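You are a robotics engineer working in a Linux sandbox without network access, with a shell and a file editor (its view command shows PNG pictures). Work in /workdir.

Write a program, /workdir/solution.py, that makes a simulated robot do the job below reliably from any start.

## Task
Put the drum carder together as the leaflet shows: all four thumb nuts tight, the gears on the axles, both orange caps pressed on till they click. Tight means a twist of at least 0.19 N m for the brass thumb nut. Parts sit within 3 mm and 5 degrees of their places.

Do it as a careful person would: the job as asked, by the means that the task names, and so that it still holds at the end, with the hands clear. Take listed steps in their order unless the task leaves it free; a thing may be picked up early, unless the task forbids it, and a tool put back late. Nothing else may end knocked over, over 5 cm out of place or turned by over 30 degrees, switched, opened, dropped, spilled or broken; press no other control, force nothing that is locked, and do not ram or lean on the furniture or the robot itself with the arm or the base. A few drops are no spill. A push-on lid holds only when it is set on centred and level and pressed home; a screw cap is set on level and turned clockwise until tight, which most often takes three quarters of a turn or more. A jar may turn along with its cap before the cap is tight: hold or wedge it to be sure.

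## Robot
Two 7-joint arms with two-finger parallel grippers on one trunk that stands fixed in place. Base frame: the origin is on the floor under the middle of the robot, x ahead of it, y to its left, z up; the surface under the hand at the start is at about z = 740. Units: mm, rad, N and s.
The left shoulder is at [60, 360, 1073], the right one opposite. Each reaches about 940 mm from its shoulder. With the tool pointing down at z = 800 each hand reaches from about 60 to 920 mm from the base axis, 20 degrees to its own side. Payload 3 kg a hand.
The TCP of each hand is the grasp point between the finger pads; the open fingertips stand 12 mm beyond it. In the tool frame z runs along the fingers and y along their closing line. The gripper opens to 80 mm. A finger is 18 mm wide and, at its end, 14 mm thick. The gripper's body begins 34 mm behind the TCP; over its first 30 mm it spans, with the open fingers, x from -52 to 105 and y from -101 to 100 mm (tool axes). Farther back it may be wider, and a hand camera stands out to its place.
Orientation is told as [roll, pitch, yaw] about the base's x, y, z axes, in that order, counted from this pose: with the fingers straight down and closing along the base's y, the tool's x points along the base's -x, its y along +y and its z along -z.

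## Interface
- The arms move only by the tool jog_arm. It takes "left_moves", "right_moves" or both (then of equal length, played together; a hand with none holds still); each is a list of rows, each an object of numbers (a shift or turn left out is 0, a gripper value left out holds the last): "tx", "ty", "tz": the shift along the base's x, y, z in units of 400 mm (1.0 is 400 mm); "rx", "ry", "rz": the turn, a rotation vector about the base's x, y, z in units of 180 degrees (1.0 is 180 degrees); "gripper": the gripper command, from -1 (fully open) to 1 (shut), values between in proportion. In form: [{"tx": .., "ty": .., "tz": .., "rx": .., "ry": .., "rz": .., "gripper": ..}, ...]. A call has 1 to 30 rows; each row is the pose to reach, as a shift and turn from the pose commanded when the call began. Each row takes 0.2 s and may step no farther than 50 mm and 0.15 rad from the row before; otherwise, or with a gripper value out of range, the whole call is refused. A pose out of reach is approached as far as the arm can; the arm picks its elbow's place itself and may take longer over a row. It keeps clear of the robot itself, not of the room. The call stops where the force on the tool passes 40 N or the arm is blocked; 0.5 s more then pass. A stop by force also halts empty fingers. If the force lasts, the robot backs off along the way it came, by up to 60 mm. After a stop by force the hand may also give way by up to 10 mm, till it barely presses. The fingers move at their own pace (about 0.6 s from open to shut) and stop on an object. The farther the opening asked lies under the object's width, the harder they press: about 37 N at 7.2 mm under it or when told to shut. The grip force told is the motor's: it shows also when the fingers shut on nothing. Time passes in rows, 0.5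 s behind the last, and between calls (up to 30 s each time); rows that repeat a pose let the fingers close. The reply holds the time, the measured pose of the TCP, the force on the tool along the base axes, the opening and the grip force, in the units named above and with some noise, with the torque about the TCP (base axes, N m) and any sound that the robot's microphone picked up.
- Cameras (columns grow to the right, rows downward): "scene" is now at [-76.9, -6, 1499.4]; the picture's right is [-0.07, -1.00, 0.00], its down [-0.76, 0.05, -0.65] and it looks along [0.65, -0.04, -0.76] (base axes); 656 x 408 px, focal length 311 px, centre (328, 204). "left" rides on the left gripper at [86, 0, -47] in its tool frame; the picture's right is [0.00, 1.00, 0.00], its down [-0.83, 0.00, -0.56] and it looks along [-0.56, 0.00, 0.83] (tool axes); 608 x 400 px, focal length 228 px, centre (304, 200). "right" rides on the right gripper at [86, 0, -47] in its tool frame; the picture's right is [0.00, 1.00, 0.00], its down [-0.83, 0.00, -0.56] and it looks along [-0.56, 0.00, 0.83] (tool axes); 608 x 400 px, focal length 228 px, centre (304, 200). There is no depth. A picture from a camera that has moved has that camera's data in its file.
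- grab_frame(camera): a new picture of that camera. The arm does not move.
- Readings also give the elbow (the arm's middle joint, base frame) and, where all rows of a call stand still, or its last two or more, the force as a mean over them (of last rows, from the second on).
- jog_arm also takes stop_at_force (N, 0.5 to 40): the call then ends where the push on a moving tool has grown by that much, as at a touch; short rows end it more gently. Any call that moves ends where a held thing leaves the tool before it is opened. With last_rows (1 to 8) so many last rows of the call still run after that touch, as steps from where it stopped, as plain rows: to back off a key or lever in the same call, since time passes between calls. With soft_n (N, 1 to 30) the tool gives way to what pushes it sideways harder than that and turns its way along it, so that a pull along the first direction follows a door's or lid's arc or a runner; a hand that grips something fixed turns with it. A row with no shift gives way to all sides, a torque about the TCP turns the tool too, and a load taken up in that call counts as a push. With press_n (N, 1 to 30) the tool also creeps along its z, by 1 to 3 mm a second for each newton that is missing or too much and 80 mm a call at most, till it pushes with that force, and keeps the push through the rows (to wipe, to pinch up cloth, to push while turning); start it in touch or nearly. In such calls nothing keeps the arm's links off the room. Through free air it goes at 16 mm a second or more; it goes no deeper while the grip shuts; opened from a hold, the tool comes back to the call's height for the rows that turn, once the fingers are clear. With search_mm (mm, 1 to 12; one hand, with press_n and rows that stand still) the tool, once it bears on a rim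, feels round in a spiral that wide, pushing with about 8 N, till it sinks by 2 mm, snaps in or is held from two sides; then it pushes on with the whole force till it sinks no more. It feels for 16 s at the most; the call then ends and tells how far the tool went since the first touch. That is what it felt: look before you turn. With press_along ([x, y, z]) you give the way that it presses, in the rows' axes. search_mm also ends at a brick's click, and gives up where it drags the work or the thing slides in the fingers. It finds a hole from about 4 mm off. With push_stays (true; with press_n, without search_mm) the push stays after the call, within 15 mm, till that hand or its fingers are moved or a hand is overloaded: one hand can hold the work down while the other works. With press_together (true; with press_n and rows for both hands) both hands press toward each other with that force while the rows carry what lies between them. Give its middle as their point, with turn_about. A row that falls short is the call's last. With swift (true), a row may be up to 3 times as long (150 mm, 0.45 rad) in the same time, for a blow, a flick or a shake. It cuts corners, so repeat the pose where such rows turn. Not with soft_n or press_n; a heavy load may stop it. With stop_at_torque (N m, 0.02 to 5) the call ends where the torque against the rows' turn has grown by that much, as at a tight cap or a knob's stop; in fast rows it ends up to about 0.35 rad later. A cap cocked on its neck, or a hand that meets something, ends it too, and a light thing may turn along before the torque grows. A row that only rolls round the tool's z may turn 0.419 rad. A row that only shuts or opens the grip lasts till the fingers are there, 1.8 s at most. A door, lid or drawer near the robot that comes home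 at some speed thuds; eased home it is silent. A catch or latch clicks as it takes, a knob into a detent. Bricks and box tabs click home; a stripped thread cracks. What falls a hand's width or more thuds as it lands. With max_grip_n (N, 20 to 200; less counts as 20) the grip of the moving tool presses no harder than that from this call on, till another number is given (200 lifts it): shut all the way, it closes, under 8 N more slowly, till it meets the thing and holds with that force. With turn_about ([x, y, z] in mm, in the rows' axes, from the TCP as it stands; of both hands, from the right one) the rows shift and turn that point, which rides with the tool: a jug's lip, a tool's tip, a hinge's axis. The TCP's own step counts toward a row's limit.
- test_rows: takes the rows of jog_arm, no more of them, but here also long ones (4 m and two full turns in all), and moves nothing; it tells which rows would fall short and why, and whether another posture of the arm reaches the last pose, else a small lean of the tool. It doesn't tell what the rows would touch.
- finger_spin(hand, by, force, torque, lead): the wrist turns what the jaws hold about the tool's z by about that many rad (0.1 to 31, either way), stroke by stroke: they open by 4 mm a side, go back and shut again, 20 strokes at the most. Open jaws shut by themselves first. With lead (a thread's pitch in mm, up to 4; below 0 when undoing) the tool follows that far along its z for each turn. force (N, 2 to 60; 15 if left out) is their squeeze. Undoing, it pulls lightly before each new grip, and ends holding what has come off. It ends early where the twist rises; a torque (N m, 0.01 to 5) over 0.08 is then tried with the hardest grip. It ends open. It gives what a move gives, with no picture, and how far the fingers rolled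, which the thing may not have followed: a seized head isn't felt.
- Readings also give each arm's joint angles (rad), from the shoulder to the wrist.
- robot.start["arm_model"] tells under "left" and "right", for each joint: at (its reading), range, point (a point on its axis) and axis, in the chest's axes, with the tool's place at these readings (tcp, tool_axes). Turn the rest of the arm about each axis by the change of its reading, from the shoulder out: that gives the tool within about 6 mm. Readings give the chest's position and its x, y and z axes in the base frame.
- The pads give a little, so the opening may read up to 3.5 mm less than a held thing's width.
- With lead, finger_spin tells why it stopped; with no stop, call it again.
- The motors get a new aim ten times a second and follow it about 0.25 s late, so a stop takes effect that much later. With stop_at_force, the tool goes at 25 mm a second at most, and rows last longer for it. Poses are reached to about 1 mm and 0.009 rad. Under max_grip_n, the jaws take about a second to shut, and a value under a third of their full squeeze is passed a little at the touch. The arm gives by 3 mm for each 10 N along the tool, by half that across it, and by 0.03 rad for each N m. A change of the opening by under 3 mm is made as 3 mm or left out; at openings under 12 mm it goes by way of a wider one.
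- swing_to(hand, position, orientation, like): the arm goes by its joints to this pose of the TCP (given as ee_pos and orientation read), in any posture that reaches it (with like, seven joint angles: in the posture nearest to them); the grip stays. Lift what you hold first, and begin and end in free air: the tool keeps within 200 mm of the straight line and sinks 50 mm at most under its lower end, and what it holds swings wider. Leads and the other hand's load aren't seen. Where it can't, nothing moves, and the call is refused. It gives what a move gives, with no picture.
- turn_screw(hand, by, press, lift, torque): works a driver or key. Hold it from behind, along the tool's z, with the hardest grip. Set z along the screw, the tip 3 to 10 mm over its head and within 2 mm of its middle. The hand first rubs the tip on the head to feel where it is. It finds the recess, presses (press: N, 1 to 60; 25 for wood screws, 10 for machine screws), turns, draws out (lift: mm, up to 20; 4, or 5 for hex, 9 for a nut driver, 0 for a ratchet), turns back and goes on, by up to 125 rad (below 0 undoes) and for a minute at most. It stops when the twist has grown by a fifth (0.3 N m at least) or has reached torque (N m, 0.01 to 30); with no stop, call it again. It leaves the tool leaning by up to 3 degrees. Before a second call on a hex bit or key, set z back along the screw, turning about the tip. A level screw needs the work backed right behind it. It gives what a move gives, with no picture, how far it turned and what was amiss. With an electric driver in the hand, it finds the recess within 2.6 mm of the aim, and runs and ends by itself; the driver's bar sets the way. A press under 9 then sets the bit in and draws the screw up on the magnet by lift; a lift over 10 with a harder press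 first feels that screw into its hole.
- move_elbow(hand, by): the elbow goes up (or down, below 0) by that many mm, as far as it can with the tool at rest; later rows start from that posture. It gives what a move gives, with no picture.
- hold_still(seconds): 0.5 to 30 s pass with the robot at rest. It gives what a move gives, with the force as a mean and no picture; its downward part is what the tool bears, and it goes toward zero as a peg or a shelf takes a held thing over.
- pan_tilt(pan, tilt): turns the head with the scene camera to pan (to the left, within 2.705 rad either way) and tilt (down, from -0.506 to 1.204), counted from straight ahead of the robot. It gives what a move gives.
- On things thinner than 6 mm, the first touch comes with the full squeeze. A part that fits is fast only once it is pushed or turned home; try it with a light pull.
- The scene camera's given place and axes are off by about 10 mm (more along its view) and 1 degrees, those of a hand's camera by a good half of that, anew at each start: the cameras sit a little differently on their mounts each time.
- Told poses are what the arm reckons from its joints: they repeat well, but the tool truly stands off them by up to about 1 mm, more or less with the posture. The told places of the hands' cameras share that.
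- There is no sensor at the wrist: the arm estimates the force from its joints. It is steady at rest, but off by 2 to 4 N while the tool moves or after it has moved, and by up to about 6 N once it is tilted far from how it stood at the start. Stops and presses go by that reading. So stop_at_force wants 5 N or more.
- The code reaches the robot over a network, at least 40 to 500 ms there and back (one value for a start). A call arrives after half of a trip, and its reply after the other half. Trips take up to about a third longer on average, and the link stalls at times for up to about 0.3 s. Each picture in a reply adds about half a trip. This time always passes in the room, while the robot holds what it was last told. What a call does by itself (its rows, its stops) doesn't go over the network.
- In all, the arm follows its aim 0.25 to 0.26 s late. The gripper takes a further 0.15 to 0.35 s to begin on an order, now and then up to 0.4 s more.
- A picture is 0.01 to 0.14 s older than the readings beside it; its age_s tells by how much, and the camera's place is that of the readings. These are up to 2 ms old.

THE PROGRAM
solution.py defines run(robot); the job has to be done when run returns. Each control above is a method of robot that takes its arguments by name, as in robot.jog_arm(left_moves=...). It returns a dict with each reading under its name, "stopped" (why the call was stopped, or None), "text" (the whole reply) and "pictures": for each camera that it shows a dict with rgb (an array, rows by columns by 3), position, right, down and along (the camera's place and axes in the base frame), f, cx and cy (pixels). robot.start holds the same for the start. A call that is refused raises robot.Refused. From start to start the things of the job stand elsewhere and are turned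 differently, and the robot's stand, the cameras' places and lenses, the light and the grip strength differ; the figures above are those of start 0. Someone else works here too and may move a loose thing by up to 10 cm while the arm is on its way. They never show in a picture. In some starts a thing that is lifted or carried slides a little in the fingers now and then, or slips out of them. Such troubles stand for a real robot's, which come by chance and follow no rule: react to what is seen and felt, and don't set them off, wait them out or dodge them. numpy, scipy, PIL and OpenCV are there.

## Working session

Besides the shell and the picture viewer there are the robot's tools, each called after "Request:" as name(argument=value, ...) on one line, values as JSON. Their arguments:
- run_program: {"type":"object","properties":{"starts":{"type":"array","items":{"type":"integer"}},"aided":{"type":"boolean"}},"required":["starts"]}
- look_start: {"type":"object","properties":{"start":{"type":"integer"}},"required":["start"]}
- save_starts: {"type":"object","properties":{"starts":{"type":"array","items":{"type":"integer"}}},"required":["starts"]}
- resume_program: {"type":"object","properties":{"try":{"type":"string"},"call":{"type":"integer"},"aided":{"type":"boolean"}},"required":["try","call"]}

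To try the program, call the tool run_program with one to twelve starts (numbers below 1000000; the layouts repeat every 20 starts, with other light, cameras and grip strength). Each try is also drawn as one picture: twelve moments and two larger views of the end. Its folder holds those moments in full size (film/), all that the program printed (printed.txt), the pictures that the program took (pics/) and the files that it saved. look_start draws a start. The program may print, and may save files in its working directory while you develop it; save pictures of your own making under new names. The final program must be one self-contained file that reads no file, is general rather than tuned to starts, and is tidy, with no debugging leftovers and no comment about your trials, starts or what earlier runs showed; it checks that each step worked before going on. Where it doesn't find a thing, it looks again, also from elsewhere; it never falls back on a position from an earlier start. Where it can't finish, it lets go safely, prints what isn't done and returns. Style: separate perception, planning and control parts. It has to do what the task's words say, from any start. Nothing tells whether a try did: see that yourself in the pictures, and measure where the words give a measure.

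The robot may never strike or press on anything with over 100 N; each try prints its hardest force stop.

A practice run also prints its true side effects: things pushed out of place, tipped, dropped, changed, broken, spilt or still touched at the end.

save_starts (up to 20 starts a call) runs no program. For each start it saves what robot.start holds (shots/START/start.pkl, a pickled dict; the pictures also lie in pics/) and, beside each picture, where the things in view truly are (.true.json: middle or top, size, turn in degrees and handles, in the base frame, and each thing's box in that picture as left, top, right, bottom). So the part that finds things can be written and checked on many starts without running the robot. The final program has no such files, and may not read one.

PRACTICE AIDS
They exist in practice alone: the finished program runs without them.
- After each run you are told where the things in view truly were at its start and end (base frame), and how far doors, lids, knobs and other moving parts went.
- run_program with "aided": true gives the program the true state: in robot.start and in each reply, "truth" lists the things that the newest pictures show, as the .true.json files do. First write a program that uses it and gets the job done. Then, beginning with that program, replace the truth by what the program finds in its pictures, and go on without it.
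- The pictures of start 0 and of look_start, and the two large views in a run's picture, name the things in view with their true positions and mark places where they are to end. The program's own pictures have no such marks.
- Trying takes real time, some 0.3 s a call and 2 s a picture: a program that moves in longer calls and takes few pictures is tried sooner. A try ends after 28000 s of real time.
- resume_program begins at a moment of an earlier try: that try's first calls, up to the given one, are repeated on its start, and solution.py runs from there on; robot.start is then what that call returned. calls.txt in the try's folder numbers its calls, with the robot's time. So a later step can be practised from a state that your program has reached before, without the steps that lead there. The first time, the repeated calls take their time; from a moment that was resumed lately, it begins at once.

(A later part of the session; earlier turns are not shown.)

```bash
mkdir -p /workdir/dev && cd /workdir && cat > dev/base.py <<'EOF'
import numpy as np, time
from scipy.spatial.transform import Rotation as Rot
R0=np.diag([-1.,1.,-1.])
def tool_R(rpy): return Rot.from_euler('xyz',rpy).as_matrix()@R0
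def rpy_of(R): return Rot.from_matrix(R@R0.T).as_euler('xyz')
def Rz(d): return Rot.from_euler('z',d,degrees=True).as_matrix()
def Ry(d): return Rot.from_euler('y',d,degrees=True).as_matrix()
def Rx(d): return Rot.from_euler('x',d,degrees=True).as_matrix()
class B:
    def __init__(s,robot): s.r=robot; s.last=robot.start
    def pose(s,h): return np.array(s.last[h+'_ee_pos'],float), tool_R(s.last[h+'_orientation'])
    def move(s,h,p,R,grip=None,step=45,**kw):
        for _ in range(3):
            p0,Ra=s.pose(h); d=np.array(p,float)-p0; rv=Rot.from_matrix(R@Ra.T).as_rotvec()
            n=int(max(1,np.ceil(np.linalg.norm(d)/step),np.ceil(np.linalg.norm(rv)/0.14)))
            rows=[]
            for i in range(1,min(n,28)+1):
                t=i/n; row=dict(zip(('tx','ty','tz'),map(float,d*t/400))); row.update(zip(('rx','ry','rz'),map(float,rv*t/np.pi)))
                if grip is not None: row['gripper']=grip
                rows.append(row)
            rows.append(rows[-1])
            t0=time.time()
            s.last=s.r.jog_arm(**{h+'_moves':rows},**kw)
            print('move',h,np.round(p),'->',s.last[h+'_ee_pos'],s.last['stopped'],list(s.last.get('pictures',{})),round(time.time()-t0,1))
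            if n<=28: break
        return s.last
def look_pose(cam,target,yaw_hint=None,flip=False):
    a=np.array(target,float)-np.array(cam,float); a/=np.linalg.norm(a)
    r=np.cross([0,0,1.],a) if yaw_hint is None else Rz(yaw_hint)@np.array([0,1.,0])
    r-=a*(r@a); r/=np.linalg.norm(r)
    d=np.cross(a,r)
    C=np.array([[0,1,0],[-.8271,0,-.562],[-.562,0,.8271]]).T
    R=np.stack([r,d,a],1)@C.T
    return np.array(cam,float)-R@np.array([86,0,-47.]),R
EOF
cat dev/base.py > solution.py; cat >> solution.py <<'EOF'
def run(robot):
    b=B(robot)
    print([m for m in dir(robot) if not m.startswith('_')])
    print(robot.start.get('truth'))
    b.move('left',[500,400,1050],R0)
    print(b.last['text'])
    O=np.array([640,-160,0.]); K=Rz(-18)
    for cam,t in [((-80,0,1080),(170,0,870)),((-10,-70,1050),(190,-70,930)),((-10,70,1050),(190,70,930)),((-40,70,980),(150,70,830)),((-40,-70,980),(150,-70,830))]:
        p,R=look_pose(O+K@cam,O+K@t)
        b.move('right',p,R)
    r=robot.grab_frame(camera='right'); print(r['text'])
EOF
```

```text
(no output)
```

Request:
run_program(starts=[0], aided=true)

```text
start 0: the program ran to its end; ended at 11 s after 7 calls; force stops 0; side effects: none; picture: runs/003_start0/film.png
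truly, at the start (base frame, mm): carder side wall middle [727.0, 132.0, 781.0], turned -18.0 degrees; green bearing rail middle [698.0, 46.0, 761.0], turned -18.0 degrees; carder side wall middle [712.0, 88.0, 781.0], turned -18.0 degrees; green bearing rail middle [686.0, 8.0, 761.0], turned -18.0 degrees; carder feed chute middle [541.0, 177.0, 769.0], turned -108.0 degrees; large carding drum middle [589.0, -349.0, 797.0], turned -108.0 degrees; small carding drum middle [405.0, -320.0, 777.0], turned -108.0 degrees; packer brush bar middle [500.0, 52.0, 759.0], turned -108.0 degrees; red drum guard middle [516.0, 104.0, 759.0], turned -108.0 degrees; large white gear middle [440.0, -131.0, 799.0], turned -108.0 degrees; black crank gear middle [395.0, -222.0, 787.0], turned -108.0 degrees; brass thumb nut middle [396.0, 17.0, 748.0], turned -128.0 degrees; brass thumb nut middle [422.0, 87.0, 748.0], turned -174.0 degrees; brass thumb nut middle [419.0, 170.0, 747.0], turned 180.0 degrees; brass thumb nut middle [494.0, -218.0, 754.0], turned -161.0 degrees; orange axle cap middle [599.0, 118.0, 755.0], turned -108.0 degrees
truly, at the end (base frame, mm): carder side wall middle [727.0, 132.0, 781.0], turned -18.0 degrees; green bearing rail middle [698.0, 46.0, 761.0], turned -18.0 degrees; carder side wall middle [712.0, 88.0, 781.0], turned -18.0 degrees; green bearing rail middle [686.0, 8.0, 761.0], turned -18.0 degrees; carder feed chute middle [541.0, 177.0, 769.0], turned -108.0 degrees; large carding drum middle [589.0, -349.0, 797.0], turned -108.0 degrees; small carding drum middle [405.0, -320.0, 777.0], turned -108.0 degrees; packer brush bar middle [500.0, 52.0, 759.0], turned -108.0 degrees; red drum guard middle [516.0, 104.0, 759.0], turned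 -108.0 degrees; large white gear middle [440.0, -131.0, 799.0], turned -108.0 degrees; black crank gear middle [395.0, -222.0, 787.0], turned -108.0 degrees; brass thumb nut middle [396.0, 17.0, 748.0], turned -128.0 degrees; brass thumb nut middle [422.0, 87.0, 748.0], turned -174.0 degrees; brass thumb nut middle [419.0, 170.0, 747.0], turned 180.0 degrees; brass thumb nut middle [494.0, -218.0, 754.0], turned -161.0 degrees; orange axle cap middle [599.0, 118.0, 755.0], turned -108.0 degrees
ush bar', 'centre': [500.0, 52.0, 759.0], 'size': [21.0, 88.0, 10.0], 'yaw': -108.0, 'tilt': 0, 'foot_top_z': [754.0, 764.0]}, {'name': 'red drum guard', 'centre': [516.0, 104.0, 759.0], 'size': [35.0, 88.0, 10.0], 'yaw': -108.0, 'tilt': 0, 'foot_top_z': [754.0, 764.0]}, {'name': 'large white gear', 'centre': [440.0, -131.0, 799.0], 'size': [90.0, 90.0, 36.0], 'yaw': -108.0, 'tilt': 90, 'foot_top_z': [752.0, 846.0]}, {'name': 'black crank gear', 'centre': [395.0, -222.0, 787.0], 'size': [44.0, 68.0, 66.0], 'yaw': -108.0, 'tilt': 90, 'foot_top_z': [752.0, 822.0]}, {'name': 'brass thumb nut', 'centre': [396.0, 17.0, 748.0], 'size': [26.0, 26.0, 14.0], 'yaw': -128.0, 'tilt': 11, 'foot_top_z': [738.0, 758.0]}, {'name': 'brass thumb nut', 'centre': [422.0, 87.0, 748.0], 'size': [26.0, 26.0, 14.0], 'yaw': -174.0, 'tilt': 13, 'foot_top_z': [738.0, 759.0]}, {'name': 'brass thumb nut', 'centre': [419.0, 170.0, 747.0], 'size': [26.0, 26.0, 14.0], 'yaw': 180.0, 'tilt': 0, 'foot_top_z': [740.0, 754.0]}, {'name': 'brass thumb nut', 'centre': [494.0, -218.0, 754.0], 'size': [26.0, 26.0, 14.0], 'yaw': -161.0, 'tilt': 0, 'foot_top_z': [747.0, 761.0]}, {'name': 'orange axle cap', 'centre': [599.0, 118.0, 755.0], 'size': [18.0, 18.0, 17.0], 'yaw': -108.0, 'tilt': 90, 'foot_top_z': [744.0, 767.0]}]
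move left [ 500  400 1050] -> [500.1, 400.0, 1050.0] None [] 2.1
time: 2.2
left_ee_pos: [500.1, 400.0, 1050.0]
left_orientation: [0.0, 0.0, 0.0]
left_force: [0.9, -0.7, -0.5]
left_torque: [0.09, 0.04, -0.06]
left_width: 80.0
left_grasp_force: 0.1
left_joint angles: [-0.03, -0.293, -0.059, 2.445, -0.021, 0.988, -0.075]
left_elbow: [47.1, 365.1, 1398.9]
right_ee_pos: [630.3, -243.8, 1032.2]
right_orientation: [0.0, 0.0, 0.002]
right_force: [-0.3, -0.5, -0.3]
right_torque: [0.08, -0.15, -0.01]
right_width: 80.0
right_grasp_force: 0.1
right_joint angles: [0.12, 0.14, 0.084, 1.995, -0.014, 1.007, 0.209]
right_elbow: [184.1, -337.9, 1375.1]
left joints allow a turn about the tool's z of: [4.363, -2.269]
chest position: [0.0, 0.1, 1073.1]
chest axes: [[1.0, 0.0001, 0.0], [-0.0001, 1.0, 0.0], [0.0, 0.0, 1.0]]
head pan, tilt: [-0.068, 0.862]
move right [ 655. -165. 1058.] -> [654.9, -164.4, 1058.3] None [] 1.7
move right [ 702. -254. 1043.] -> [702.1, -254.2, 1043.0] None [] 1.7
move right [ 745. -121. 1043.] -> [745.0, -120.7, 1043.2] None [] 2.4
move right [ 715. -111.  961.] -> [715.2, -111.3, 961.9] None [] 1.0
move right [ 672. -244.  961.] -> [671.4, -243.2, 960.6] None [] 1.5
taken
```

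```bash
cd /workdir; ls runs/003_start0 runs/003_start0/*; head -c 600 runs/003_start0/printed.txt; cat runs/003_start0/calls.txt; cat dev/base.py > solution.py; cat >> solution.py <<'EOF'
def run(robot):
    b=B(robot)
    b.move('left',[500,400,1050],R0)
    O=np.array([640,-160,0.]); K=Rz(-18)
    for cam,t in [((-60,0,1060),(170,0,870)),((30,-80,1050),(190,-80,950)),((30,0,1050),(190,0,950)),((30,80,1050),(190,80,950)),((0,80,970),(160,80,860)),((0,0,970),(160,0,860)),((0,-80,970),(160,-80,860)),((-20,-80,930),(130,-80,790)),((-20,0,930),(130,0,790)),((-20,80,930),(130,80,790))]:
        p,R=look_pose(O+K@cam,O+K@t)
        b.move('right',p,R)
        r=robot.grab_frame(camera='right')
    print(r.keys())
EOF
```

```text
runs/003_start0/calls.txt
runs/003_start0/film.png
runs/003_start0/printed.txt
runs/003_start0/solution.py

runs/003_start0:
calls.txt
film
film.png
pics
printed.txt
solution.py

runs/003_start0/film:
00_0s.png
01_0s.png
02_6s.png
03_6s.png
04_6s.png
05_6s.png
06_11s.png
07_11s.png
08_11s.png
09_11s.png
10_11s.png
11_11s.png

runs/003_start0/pics:
000_left.json
000_left.png
000_right.json
000_right.png
000_scene.json
000_scene.png
009_right.json
009_right.png
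['Refused', 'start']
[{'name': 'carder side wall', 'centre': [727.0, 132.0, 781.0], 'size': [176.0, 14.0, 62.0], 'yaw': -18.0, 'tilt': 0, 'foot_top_z': [750.0, 811.0]}, {'name': 'green bearing rail', 'centre': [698.0, 46.0, 761.0], 'size': [176.0, 14.0, 14.0], 'yaw': -18.0, 'tilt': 0, 'foot_top_z': [754.0, 768.0]}, {'name': 'carder side wall', 'centre': [712.0, 88.0, 781.0], 'size': [176.0, 14.0, 62.0], 'yaw': -18.0, 'tilt': 0, 'foot_top_z': [750.0, 811.0]}, {'name': 'green bearing rail', 'centre': [686.0, 8.0, 761.0], 'size': [176.0, 14.0, 14.0], 'yaw': -18.0, 'tilt': 0, 'foot_top_z': [754.0,1 2.2 s jog_arm
2 3.9 s jog_arm
3 5.6 s jog_arm
4 7.5 s jog_arm
5 8.9 s jog_arm
6 10.7 s jog_arm
7 11.0 s grab_frame
```

Request:
run_program(starts=[16])

```text
start 16: the program ran to its end; ended at 18 s after 21 calls; force stops 0; side effects: none; picture: runs/004_start16/film.png
truly, at the start (base frame, mm): carder side wall middle [677.0, 182.0, 781.0], turned -18.0 degrees; green bearing rail middle [648.0, 96.0, 761.0], turned -18.0 degrees; carder side wall middle [662.0, 138.0, 781.0], turned -18.0 degrees; green bearing rail middle [636.0, 58.0, 761.0], turned -18.0 degrees; carder feed chute middle [445.0, 229.0, 769.0], turned 169.0 degrees; large carding drum middle [539.0, -299.0, 797.0], turned -108.0 degrees; small carding drum middle [355.0, -270.0, 777.0], turned -108.0 degrees; packer brush bar middle [450.0, 102.0, 759.0], turned -108.0 degrees; red drum guard middle [466.0, 154.0, 759.0], turned -108.0 degrees; large white gear middle [390.0, -81.0, 799.0], turned -108.0 degrees; black crank gear middle [345.0, -172.0, 787.0], turned -108.0 degrees; brass thumb nut middle [372.0, -1.0, 754.0], turned -164.0 degrees; brass thumb nut middle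 [438.0, -93.0, 754.0], turned -121.0 degrees; brass thumb nut middle [351.0, 66.0, 750.0], turned 99.0 degrees; brass thumb nut middle [415.0, -174.0, 754.0], turned -51.0 degrees; orange axle cap middle [549.0, 168.0, 755.0], turned -108.0 degrees
truly, at the end (base frame, mm): carder side wall middle [677.0, 182.0, 781.0], turned -18.0 degrees; green bearing rail middle [648.0, 96.0, 761.0], turned -18.0 degrees; carder side wall middle [662.0, 138.0, 781.0], turned -18.0 degrees; green bearing rail middle [636.0, 58.0, 761.0], turned -18.0 degrees; carder feed chute middle [445.0, 229.0, 769.0], turned 169.0 degrees; large carding drum middle [539.0, -299.0, 797.0], turned -108.0 degrees; small carding drum middle [355.0, -270.0, 777.0], turned -108.0 degrees; packer brush bar middle [450.0, 102.0, 759.0], turned -108.0 degrees; red drum guard middle [466.0, 154.0, 759.0], turned -108.0 degrees; large white gear middle [390.0, -81.0, 799.0], turned -108.0 degrees; black crank gear middle [345.0, -172.0, 787.0], turned -108.0 degrees; brass thumb nut middle [372.0, -1.0, 754.0], turned -164.0 degrees; brass thumb nut middle [438.0, -93.0, 754.0], turned -121.0 degrees; brass thumb nut middle [351.0, 66.0, 750.0], turned 99.0 degrees; brass thumb nut middle [415.0, -174.0, 754.0], turned -51.0 degrees; orange axle cap middle [549.0, 168.0, 755.0], turned -108.0 degrees
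move left [ 500  400 1050] -> [500.0, 400.1, 1049.8] None [] 1.4
move right [ 674. -171. 1039.] -> [674.2, -171.2, 1039.3] None [] 1.1
move right [ 737. -276. 1042.] -> [736.2, -275.6, 1041.1] None [] 1.2
move right [ 761. -199. 1042.] -> [761.4, -198.6, 1041.4] None [] 1.1
move right [ 786. -123. 1042.] -> [785.9, -124.2, 1041.9] None [] 1.2
move right [ 757. -114.  957.] -> [757.4, -113.3, 957.4] None [] 1.0
move right [ 732. -190.  957.] -> [732.4, -190.3, 957.5] None [] 0.8
move right [ 708. -266.  957.] -> [707.8, -266.5, 957.6] None [] 1.4
move right [ 686. -259.  903.] -> [685.5, -258.9, 903.1] None [] 1.0
move right [ 711. -183.  903.] -> [710.6, -182.3, 902.7] None [] 0.8
move right [ 735. -107.  903.] -> [735.3, -106.8, 903.3] None [] 1.1
dict_keys(['stopped', 'text', 'taken', 'pictures'])
```

```bash
cd /workdir; ls runs/004_start16/pics/*.png; cat > dev/sheet.py <<'EOF'
import sys
from PIL import Image, ImageDraw
# usage: sheet.py out cols scale rot files...
out,cols,sc,rot=sys.argv[1],int(sys.argv[2]),float(sys.argv[3]),int(sys.argv[4]); fs=sys.argv[5:]
ims=[Image.open(f).convert('RGB').rotate(rot,expand=True) for f in fs]
ims=[i.resize((int(i.width*sc),int(i.height*sc)),Image.LANCZOS) for i in ims]
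w=max(i.width for i in ims);h=max(i.height for i in ims)
S=Image.new('RGB',(w*cols,h*((len(ims)+cols-1)//cols)))
for k,i in enumerate(ims):
    ImageDraw.Draw(i).text((3,3),fs[k].split('/')[-1],fill=(255,255,0)); S.paste(i,(k%cols*w,k//cols*h))
S.save(out)
EOF
P=runs/004_start16/pics; python3 dev/sheet.py pics/a.png 3 1 180 $(ls $P/*right.png | tail -n +2)
```

```text
runs/004_start16/pics/000_left.png
runs/004_start16/pics/000_right.png
runs/004_start16/pics/000_scene.png
runs/004_start16/pics/003_right.png
runs/004_start16/pics/006_right.png
runs/004_start16/pics/008_right.png
runs/004_start16/pics/010_right.png
runs/004_start16/pics/012_right.png
runs/004_start16/pics/015_right.png
runs/004_start16/pics/017_right.png
runs/004_start16/pics/019_right.png
runs/004_start16/pics/021_right.png
runs/004_start16/pics/024_right.png
```

View /workdir/pics/a.png

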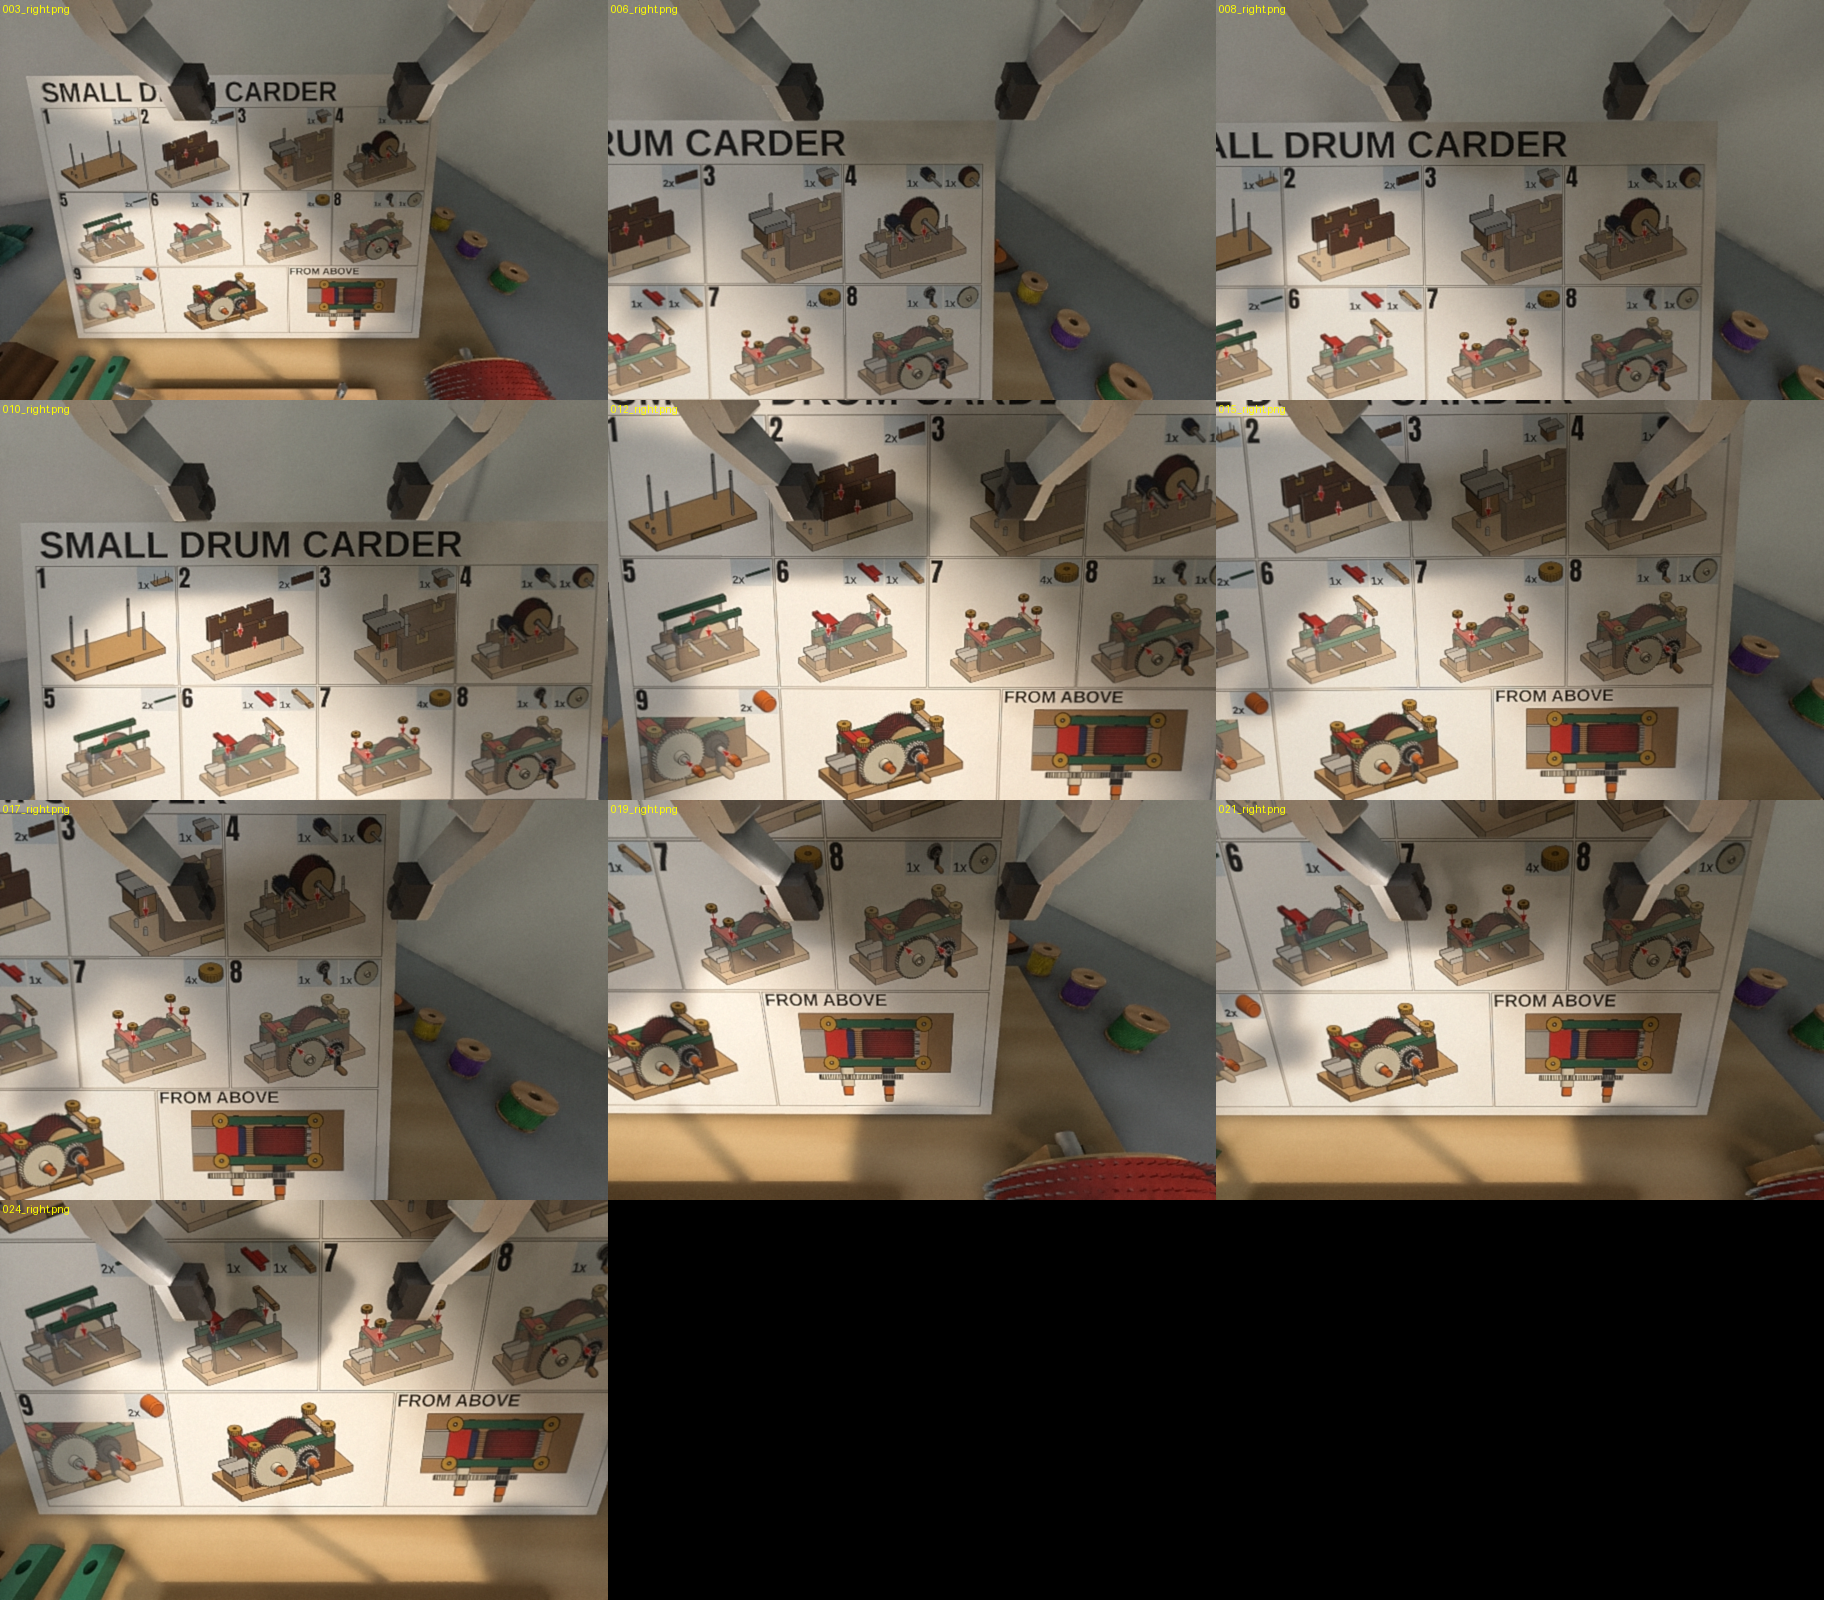

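```bash
cd /workdir; P=runs/004_start16/pics; python3 -c "
from PIL import Image
def g(n,box,s=4): 
    i=Image.open('$P/%03d_right.png'%n).rotate(180).crop(box); return i.resize((i.width*s,i.height*s),Image.BICUBIC)
S=Image.new('RGB',(1800,1300))
S.paste(g(10,(30,160,330,290),3),(0,0)); S.paste(g(6,(90,160,390,290),3),(900,0))
S.paste(g(12,(10,150,608,400),3),(0,400)); S.save('pics/a.png')
S=Image.new('RGB',(1800,1300))
S.paste(g(24,(10,60,608,320),3),(0,0)); S.paste(g(21,(40,60,490,230),3),(0,790)); S.save('pics/b.png')
"
```

```text
(no output)
```

View /workdir/pics/a.png

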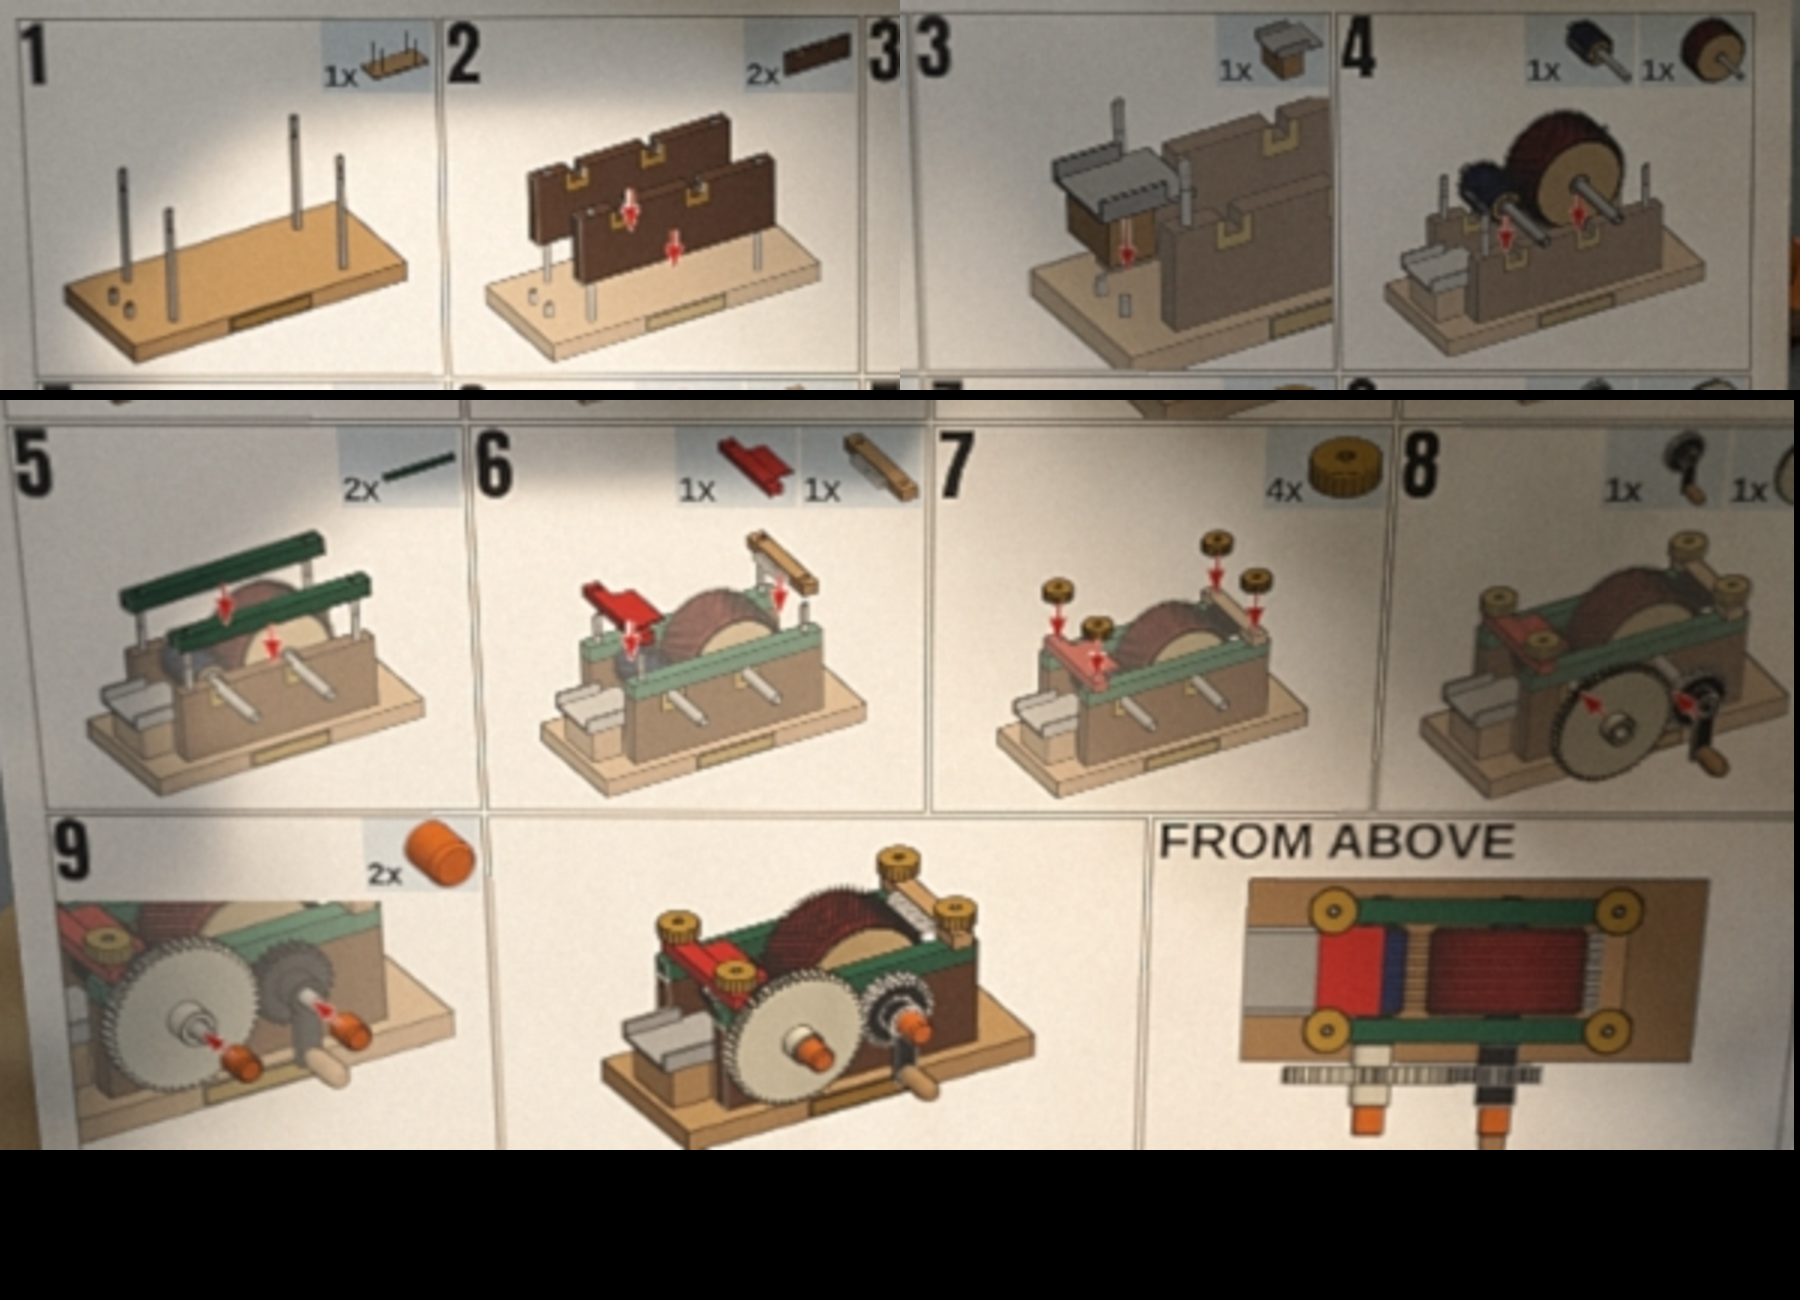

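```bash
cd /workdir; cat dev/base.py > solution.py; cat >> solution.py <<'EOF'
def run(robot):
    b=B(robot)
    b.move('left',[450,500,1050],R0)
    def shot(h,t,dist,az,el,yaw=None):
        t=np.array(t,float)
        a=Rz(az)@np.array([np.cos(np.radians(el)),0,-np.sin(np.radians(el))])
        p,R=look_pose(t-a*dist,t,yaw_hint=az)
        b.move(h,p,R); robot.grab_frame(camera=h)
    for t in [(630,-160,760),(589,-349,800),(405,-320,777),(395,-222,787),(440,-131,799)]:
        shot('right',t,220,-18,80)
        shot('right',t,190,-18,45)
        shot('right',t,190,42,50)
        shot('right',t,190,-78,50)
    b.move('right',[450,-450,1050],R0)
    for t in [(630,-100,760),(700,60,780),(590,90,755),(508,78,759),(541,177,769),(420,87,748)]:
        shot('left',t,200,-18,80)
        shot('left',t,180,-18,45)
        shot('left',t,180,32,50)
        shot('left',t,180,-88,50)
EOF
```

```text
(no output)
```

Request:
run_program(starts=[0])

```text
start 0: the program ran to its end; ended at 147 s after 90 calls; force stops 0; side effects: none; picture: runs/005_start0/film.png
truly, at the start (base frame, mm): carder side wall middle [727.0, 132.0, 781.0], turned -18.0 degrees; green bearing rail middle [698.0, 46.0, 761.0], turned -18.0 degrees; carder side wall middle [712.0, 88.0, 781.0], turned -18.0 degrees; green bearing rail middle [686.0, 8.0, 761.0], turned -18.0 degrees; carder feed chute middle [541.0, 177.0, 769.0], turned -108.0 degrees; large carding drum middle [589.0, -349.0, 797.0], turned -108.0 degrees; small carding drum middle [405.0, -320.0, 777.0], turned -108.0 degrees; packer brush bar middle [500.0, 52.0, 759.0], turned -108.0 degrees; red drum guard middle [516.0, 104.0, 759.0], turned -108.0 degrees; large white gear middle [440.0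, -131.0, 799.0], turned -108.0 degrees; black crank gear middle [395.0, -222.0, 787.0], turned -108.0 degrees; brass thumb nut middle [396.0, 17.0, 748.0], turned -128.0 degrees; brass thumb nut middle [422.0, 87.0, 748.0], turned -174.0 degrees; brass thumb nut middle [419.0, 170.0, 747.0], turned 180.0 degrees; brass thumb nut middle [494.0, -218.0, 754.0], turned -161.0 degrees; orange axle cap middle [599.0, 118.0, 755.0], turned -108.0 degrees
truly, at the end (base frame, mm): carder side wall middle [727.0, 132.0, 781.0], turned -18.0 degrees; green bearing rail middle [698.0, 46.0, 761.0], turned -18.0 degrees; carder side wall middle [712.0, 88.0, 781.0], turned -18.0 degrees; green bearing rail middle [686.0, 8.0, 761.0], turned -18.0 degrees; carder feed chute middle [541.0, 177.0, 769.0], turned -108.0 degrees; large carding drum middle [589.0, -349.0, 797.0], turned -108.0 degrees; small carding drum middle [405.0, -320.0, 777.0], turned -108.0 degrees; packer brush bar middle [500.0, 52.0, 759.0], turned -108.0 degrees; red drum guard middle [516.0, 104.0, 759.0], turned -108.0 degrees; large white gear middle [440.0, -131.0, 799.0], turned -108.0 degrees; black crank gear middle [395.0, -222.0, 787.0], turned -108.0 degrees; brass thumb nut middle [396.0, 17.0, 748.0], turned -128.0 degrees; brass thumb nut middle [422.0, 87.0, 748.0], turned -174.0 degrees; brass thumb nut middle [419.0, 170.0, 747.0], turned 180.0 degrees; brass thumb nut middle [494.0, -218.0, 754.0], turned -161.0 degrees; orange axle cap middle [599.0, 118.0, 755.0], turned -108.0 degrees
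 1.6
move right [ 582. -318.  907.] -> [582.4, -317.1, 906.8] None [] 2.8
move right [ 425. -326.  916.] -> [424.5, -326.9, 915.9] None [] 1.8
move right [ 366. -307.  881.] -> [366.1, -307.4, 881.8] None [] 1.3
move right [ 381. -341.  884.] -> [381.3, -341.1, 884.3] None [] 2.1
move right [ 398. -289.  884.] -> [398.1, -289.3, 884.1] None [] 2.4
move right [ 415. -228.  926.] -> [415.3, -227.4, 926.4] None [] 2.5
move right [ 356. -209.  891.] -> [356.2, -210.3, 890.3] None [] 1.2
move right [ 371. -243.  894.] -> [371.0, -243.0, 894.8] None [] 1.7
move right [ 388. -191.  894.] -> [388.4, -191.2, 894.6] None [] 2.7
move right [ 460. -137.  938.] -> [459.6, -137.2, 937.7] None [] 1.7
move right [ 401. -118.  903.] -> [401.1, -118.3, 902.8] None [] 1.2
move right [ 416. -152.  906.] -> [417.1, -152.4, 906.3] None [] 1.5
move right [ 433. -100.  906.] -> [433.2, -100.1, 907.2] None [] 2.8
move right [ 450 -450 1050] -> [449.8, -449.9, 1049.7] None [] 2.2
move left [ 653. -108.  879.] -> [641.1, -71.9, 889.0] None [] 3.4
move left [598. -89. 857.] -> [597.9, -89.1, 856.9] None [] 1.7
move left [ 608. -113.  860.] -> [607.9, -113.8, 859.3] None [] 1.8
move left [629. -75. 860.] -> [629.4, -74.9, 860.7] None [] 2.9
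move left [723.  52. 899.] -> [711.2, 36.6, 893.6] None [] 2.1
move left [668.  71. 877.] -> [667.7, 71.4, 877.5] None [] 1.7
move left [678.  47. 880.] -> [678.1, 45.7, 879.5] None [] 2.0
move left [699.  85. 880.] -> [699.1, 85.7, 880.1] None [] 2.7
move left [613.  82. 874.] -> [614.0, 82.4, 873.9] None [] 2.4
move left [558. 101. 852.] -> [557.3, 100.2, 852.2] None [] 1.2
move left [568.  77. 855.] -> [568.0, 77.1, 854.5] None [] 1.7
move left [589. 115. 855.] -> [589.7, 115.2, 854.9] None [] 3.0
move left [531.  70. 878.] -> [531.0, 69.6, 877.4] None [] 2.6
move left [476.  89. 856.] -> [476.0, 89.7, 856.4] None [] 1.4
move left [486.  65. 859.] -> [486.0, 63.8, 859.5] None [] 1.4
move left [507. 103. 859.] -> [507.5, 103.9, 858.6] None [] 2.8
move left [564. 169. 888.] -> [564.5, 168.9, 887.4] None [] 3.1
move left [509. 188. 866.] -> [508.4, 188.1, 866.3] None [] 2.0
move left [519. 164. 869.] -> [519.9, 163.2, 869.0] None [] 1.7
move left [540. 202. 869.] -> [539.9, 202.7, 868.4] None [] 3.7
move left [443.  79. 867.] -> [443.1, 78.8, 867.4] None [] 2.4
move left [388.  98. 845.] -> [388.1, 97.9, 845.0] None [] 1.7
move left [398.  74. 848.] -> [398.1, 73.7, 847.3] None [] 2.1
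move left [419. 112. 848.] -> [419.7, 112.5, 848.1] None [] 3.0
```

```bash
cd /workdir; P=runs/005_start0/pics; ls $P/*.png | tail -n +4 > /tmp/l; python3 dev/sheet.py pics/a.png 4 0.8 180 $(sed -n 1,20p /tmp/l);  python3 dev/sheet.py pics/b.png 4 0.8 180 $(sed -n 21,44p /tmp/l); cat runs/005_start0/printed.txt | head -12
```

```text
move left [ 450  500 1050] -> [449.9, 499.7, 1050.4] None [] 2.3
move right [ 650. -166.  899.] -> [650.1, -166.8, 897.5] None [] 1.6
move right [ 591. -147.  864.] -> [590.6, -147.4, 865.3] None [] 2.0
move right [ 606. -181.  867.] -> [607.0, -181.6, 867.2] None [] 2.6
move right [ 623. -129.  867.] -> [622.7, -128.4, 868.1] None [] 3.0
move right [ 609. -355.  939.] -> [609.1, -355.9, 937.8] None [] 2.0
move right [ 550. -336.  904.] -> [550.8, -335.7, 904.7] None [] 1.5
move right [ 565. -370.  907.] -> [565.1, -370.7, 907.6] None [] 1.6
move right [ 582. -318.  907.] -> [582.4, -317.1, 906.8] None [] 2.8
move right [ 425. -326.  916.] -> [424.5, -326.9, 915.9] None [] 1.8
move right [ 366. -307.  881.] -> [366.1, -307.4, 881.8] None [] 1.3
move right [ 381. -341.  884.] -> [381.3, -341.1, 884.3] None [] 2.1
```

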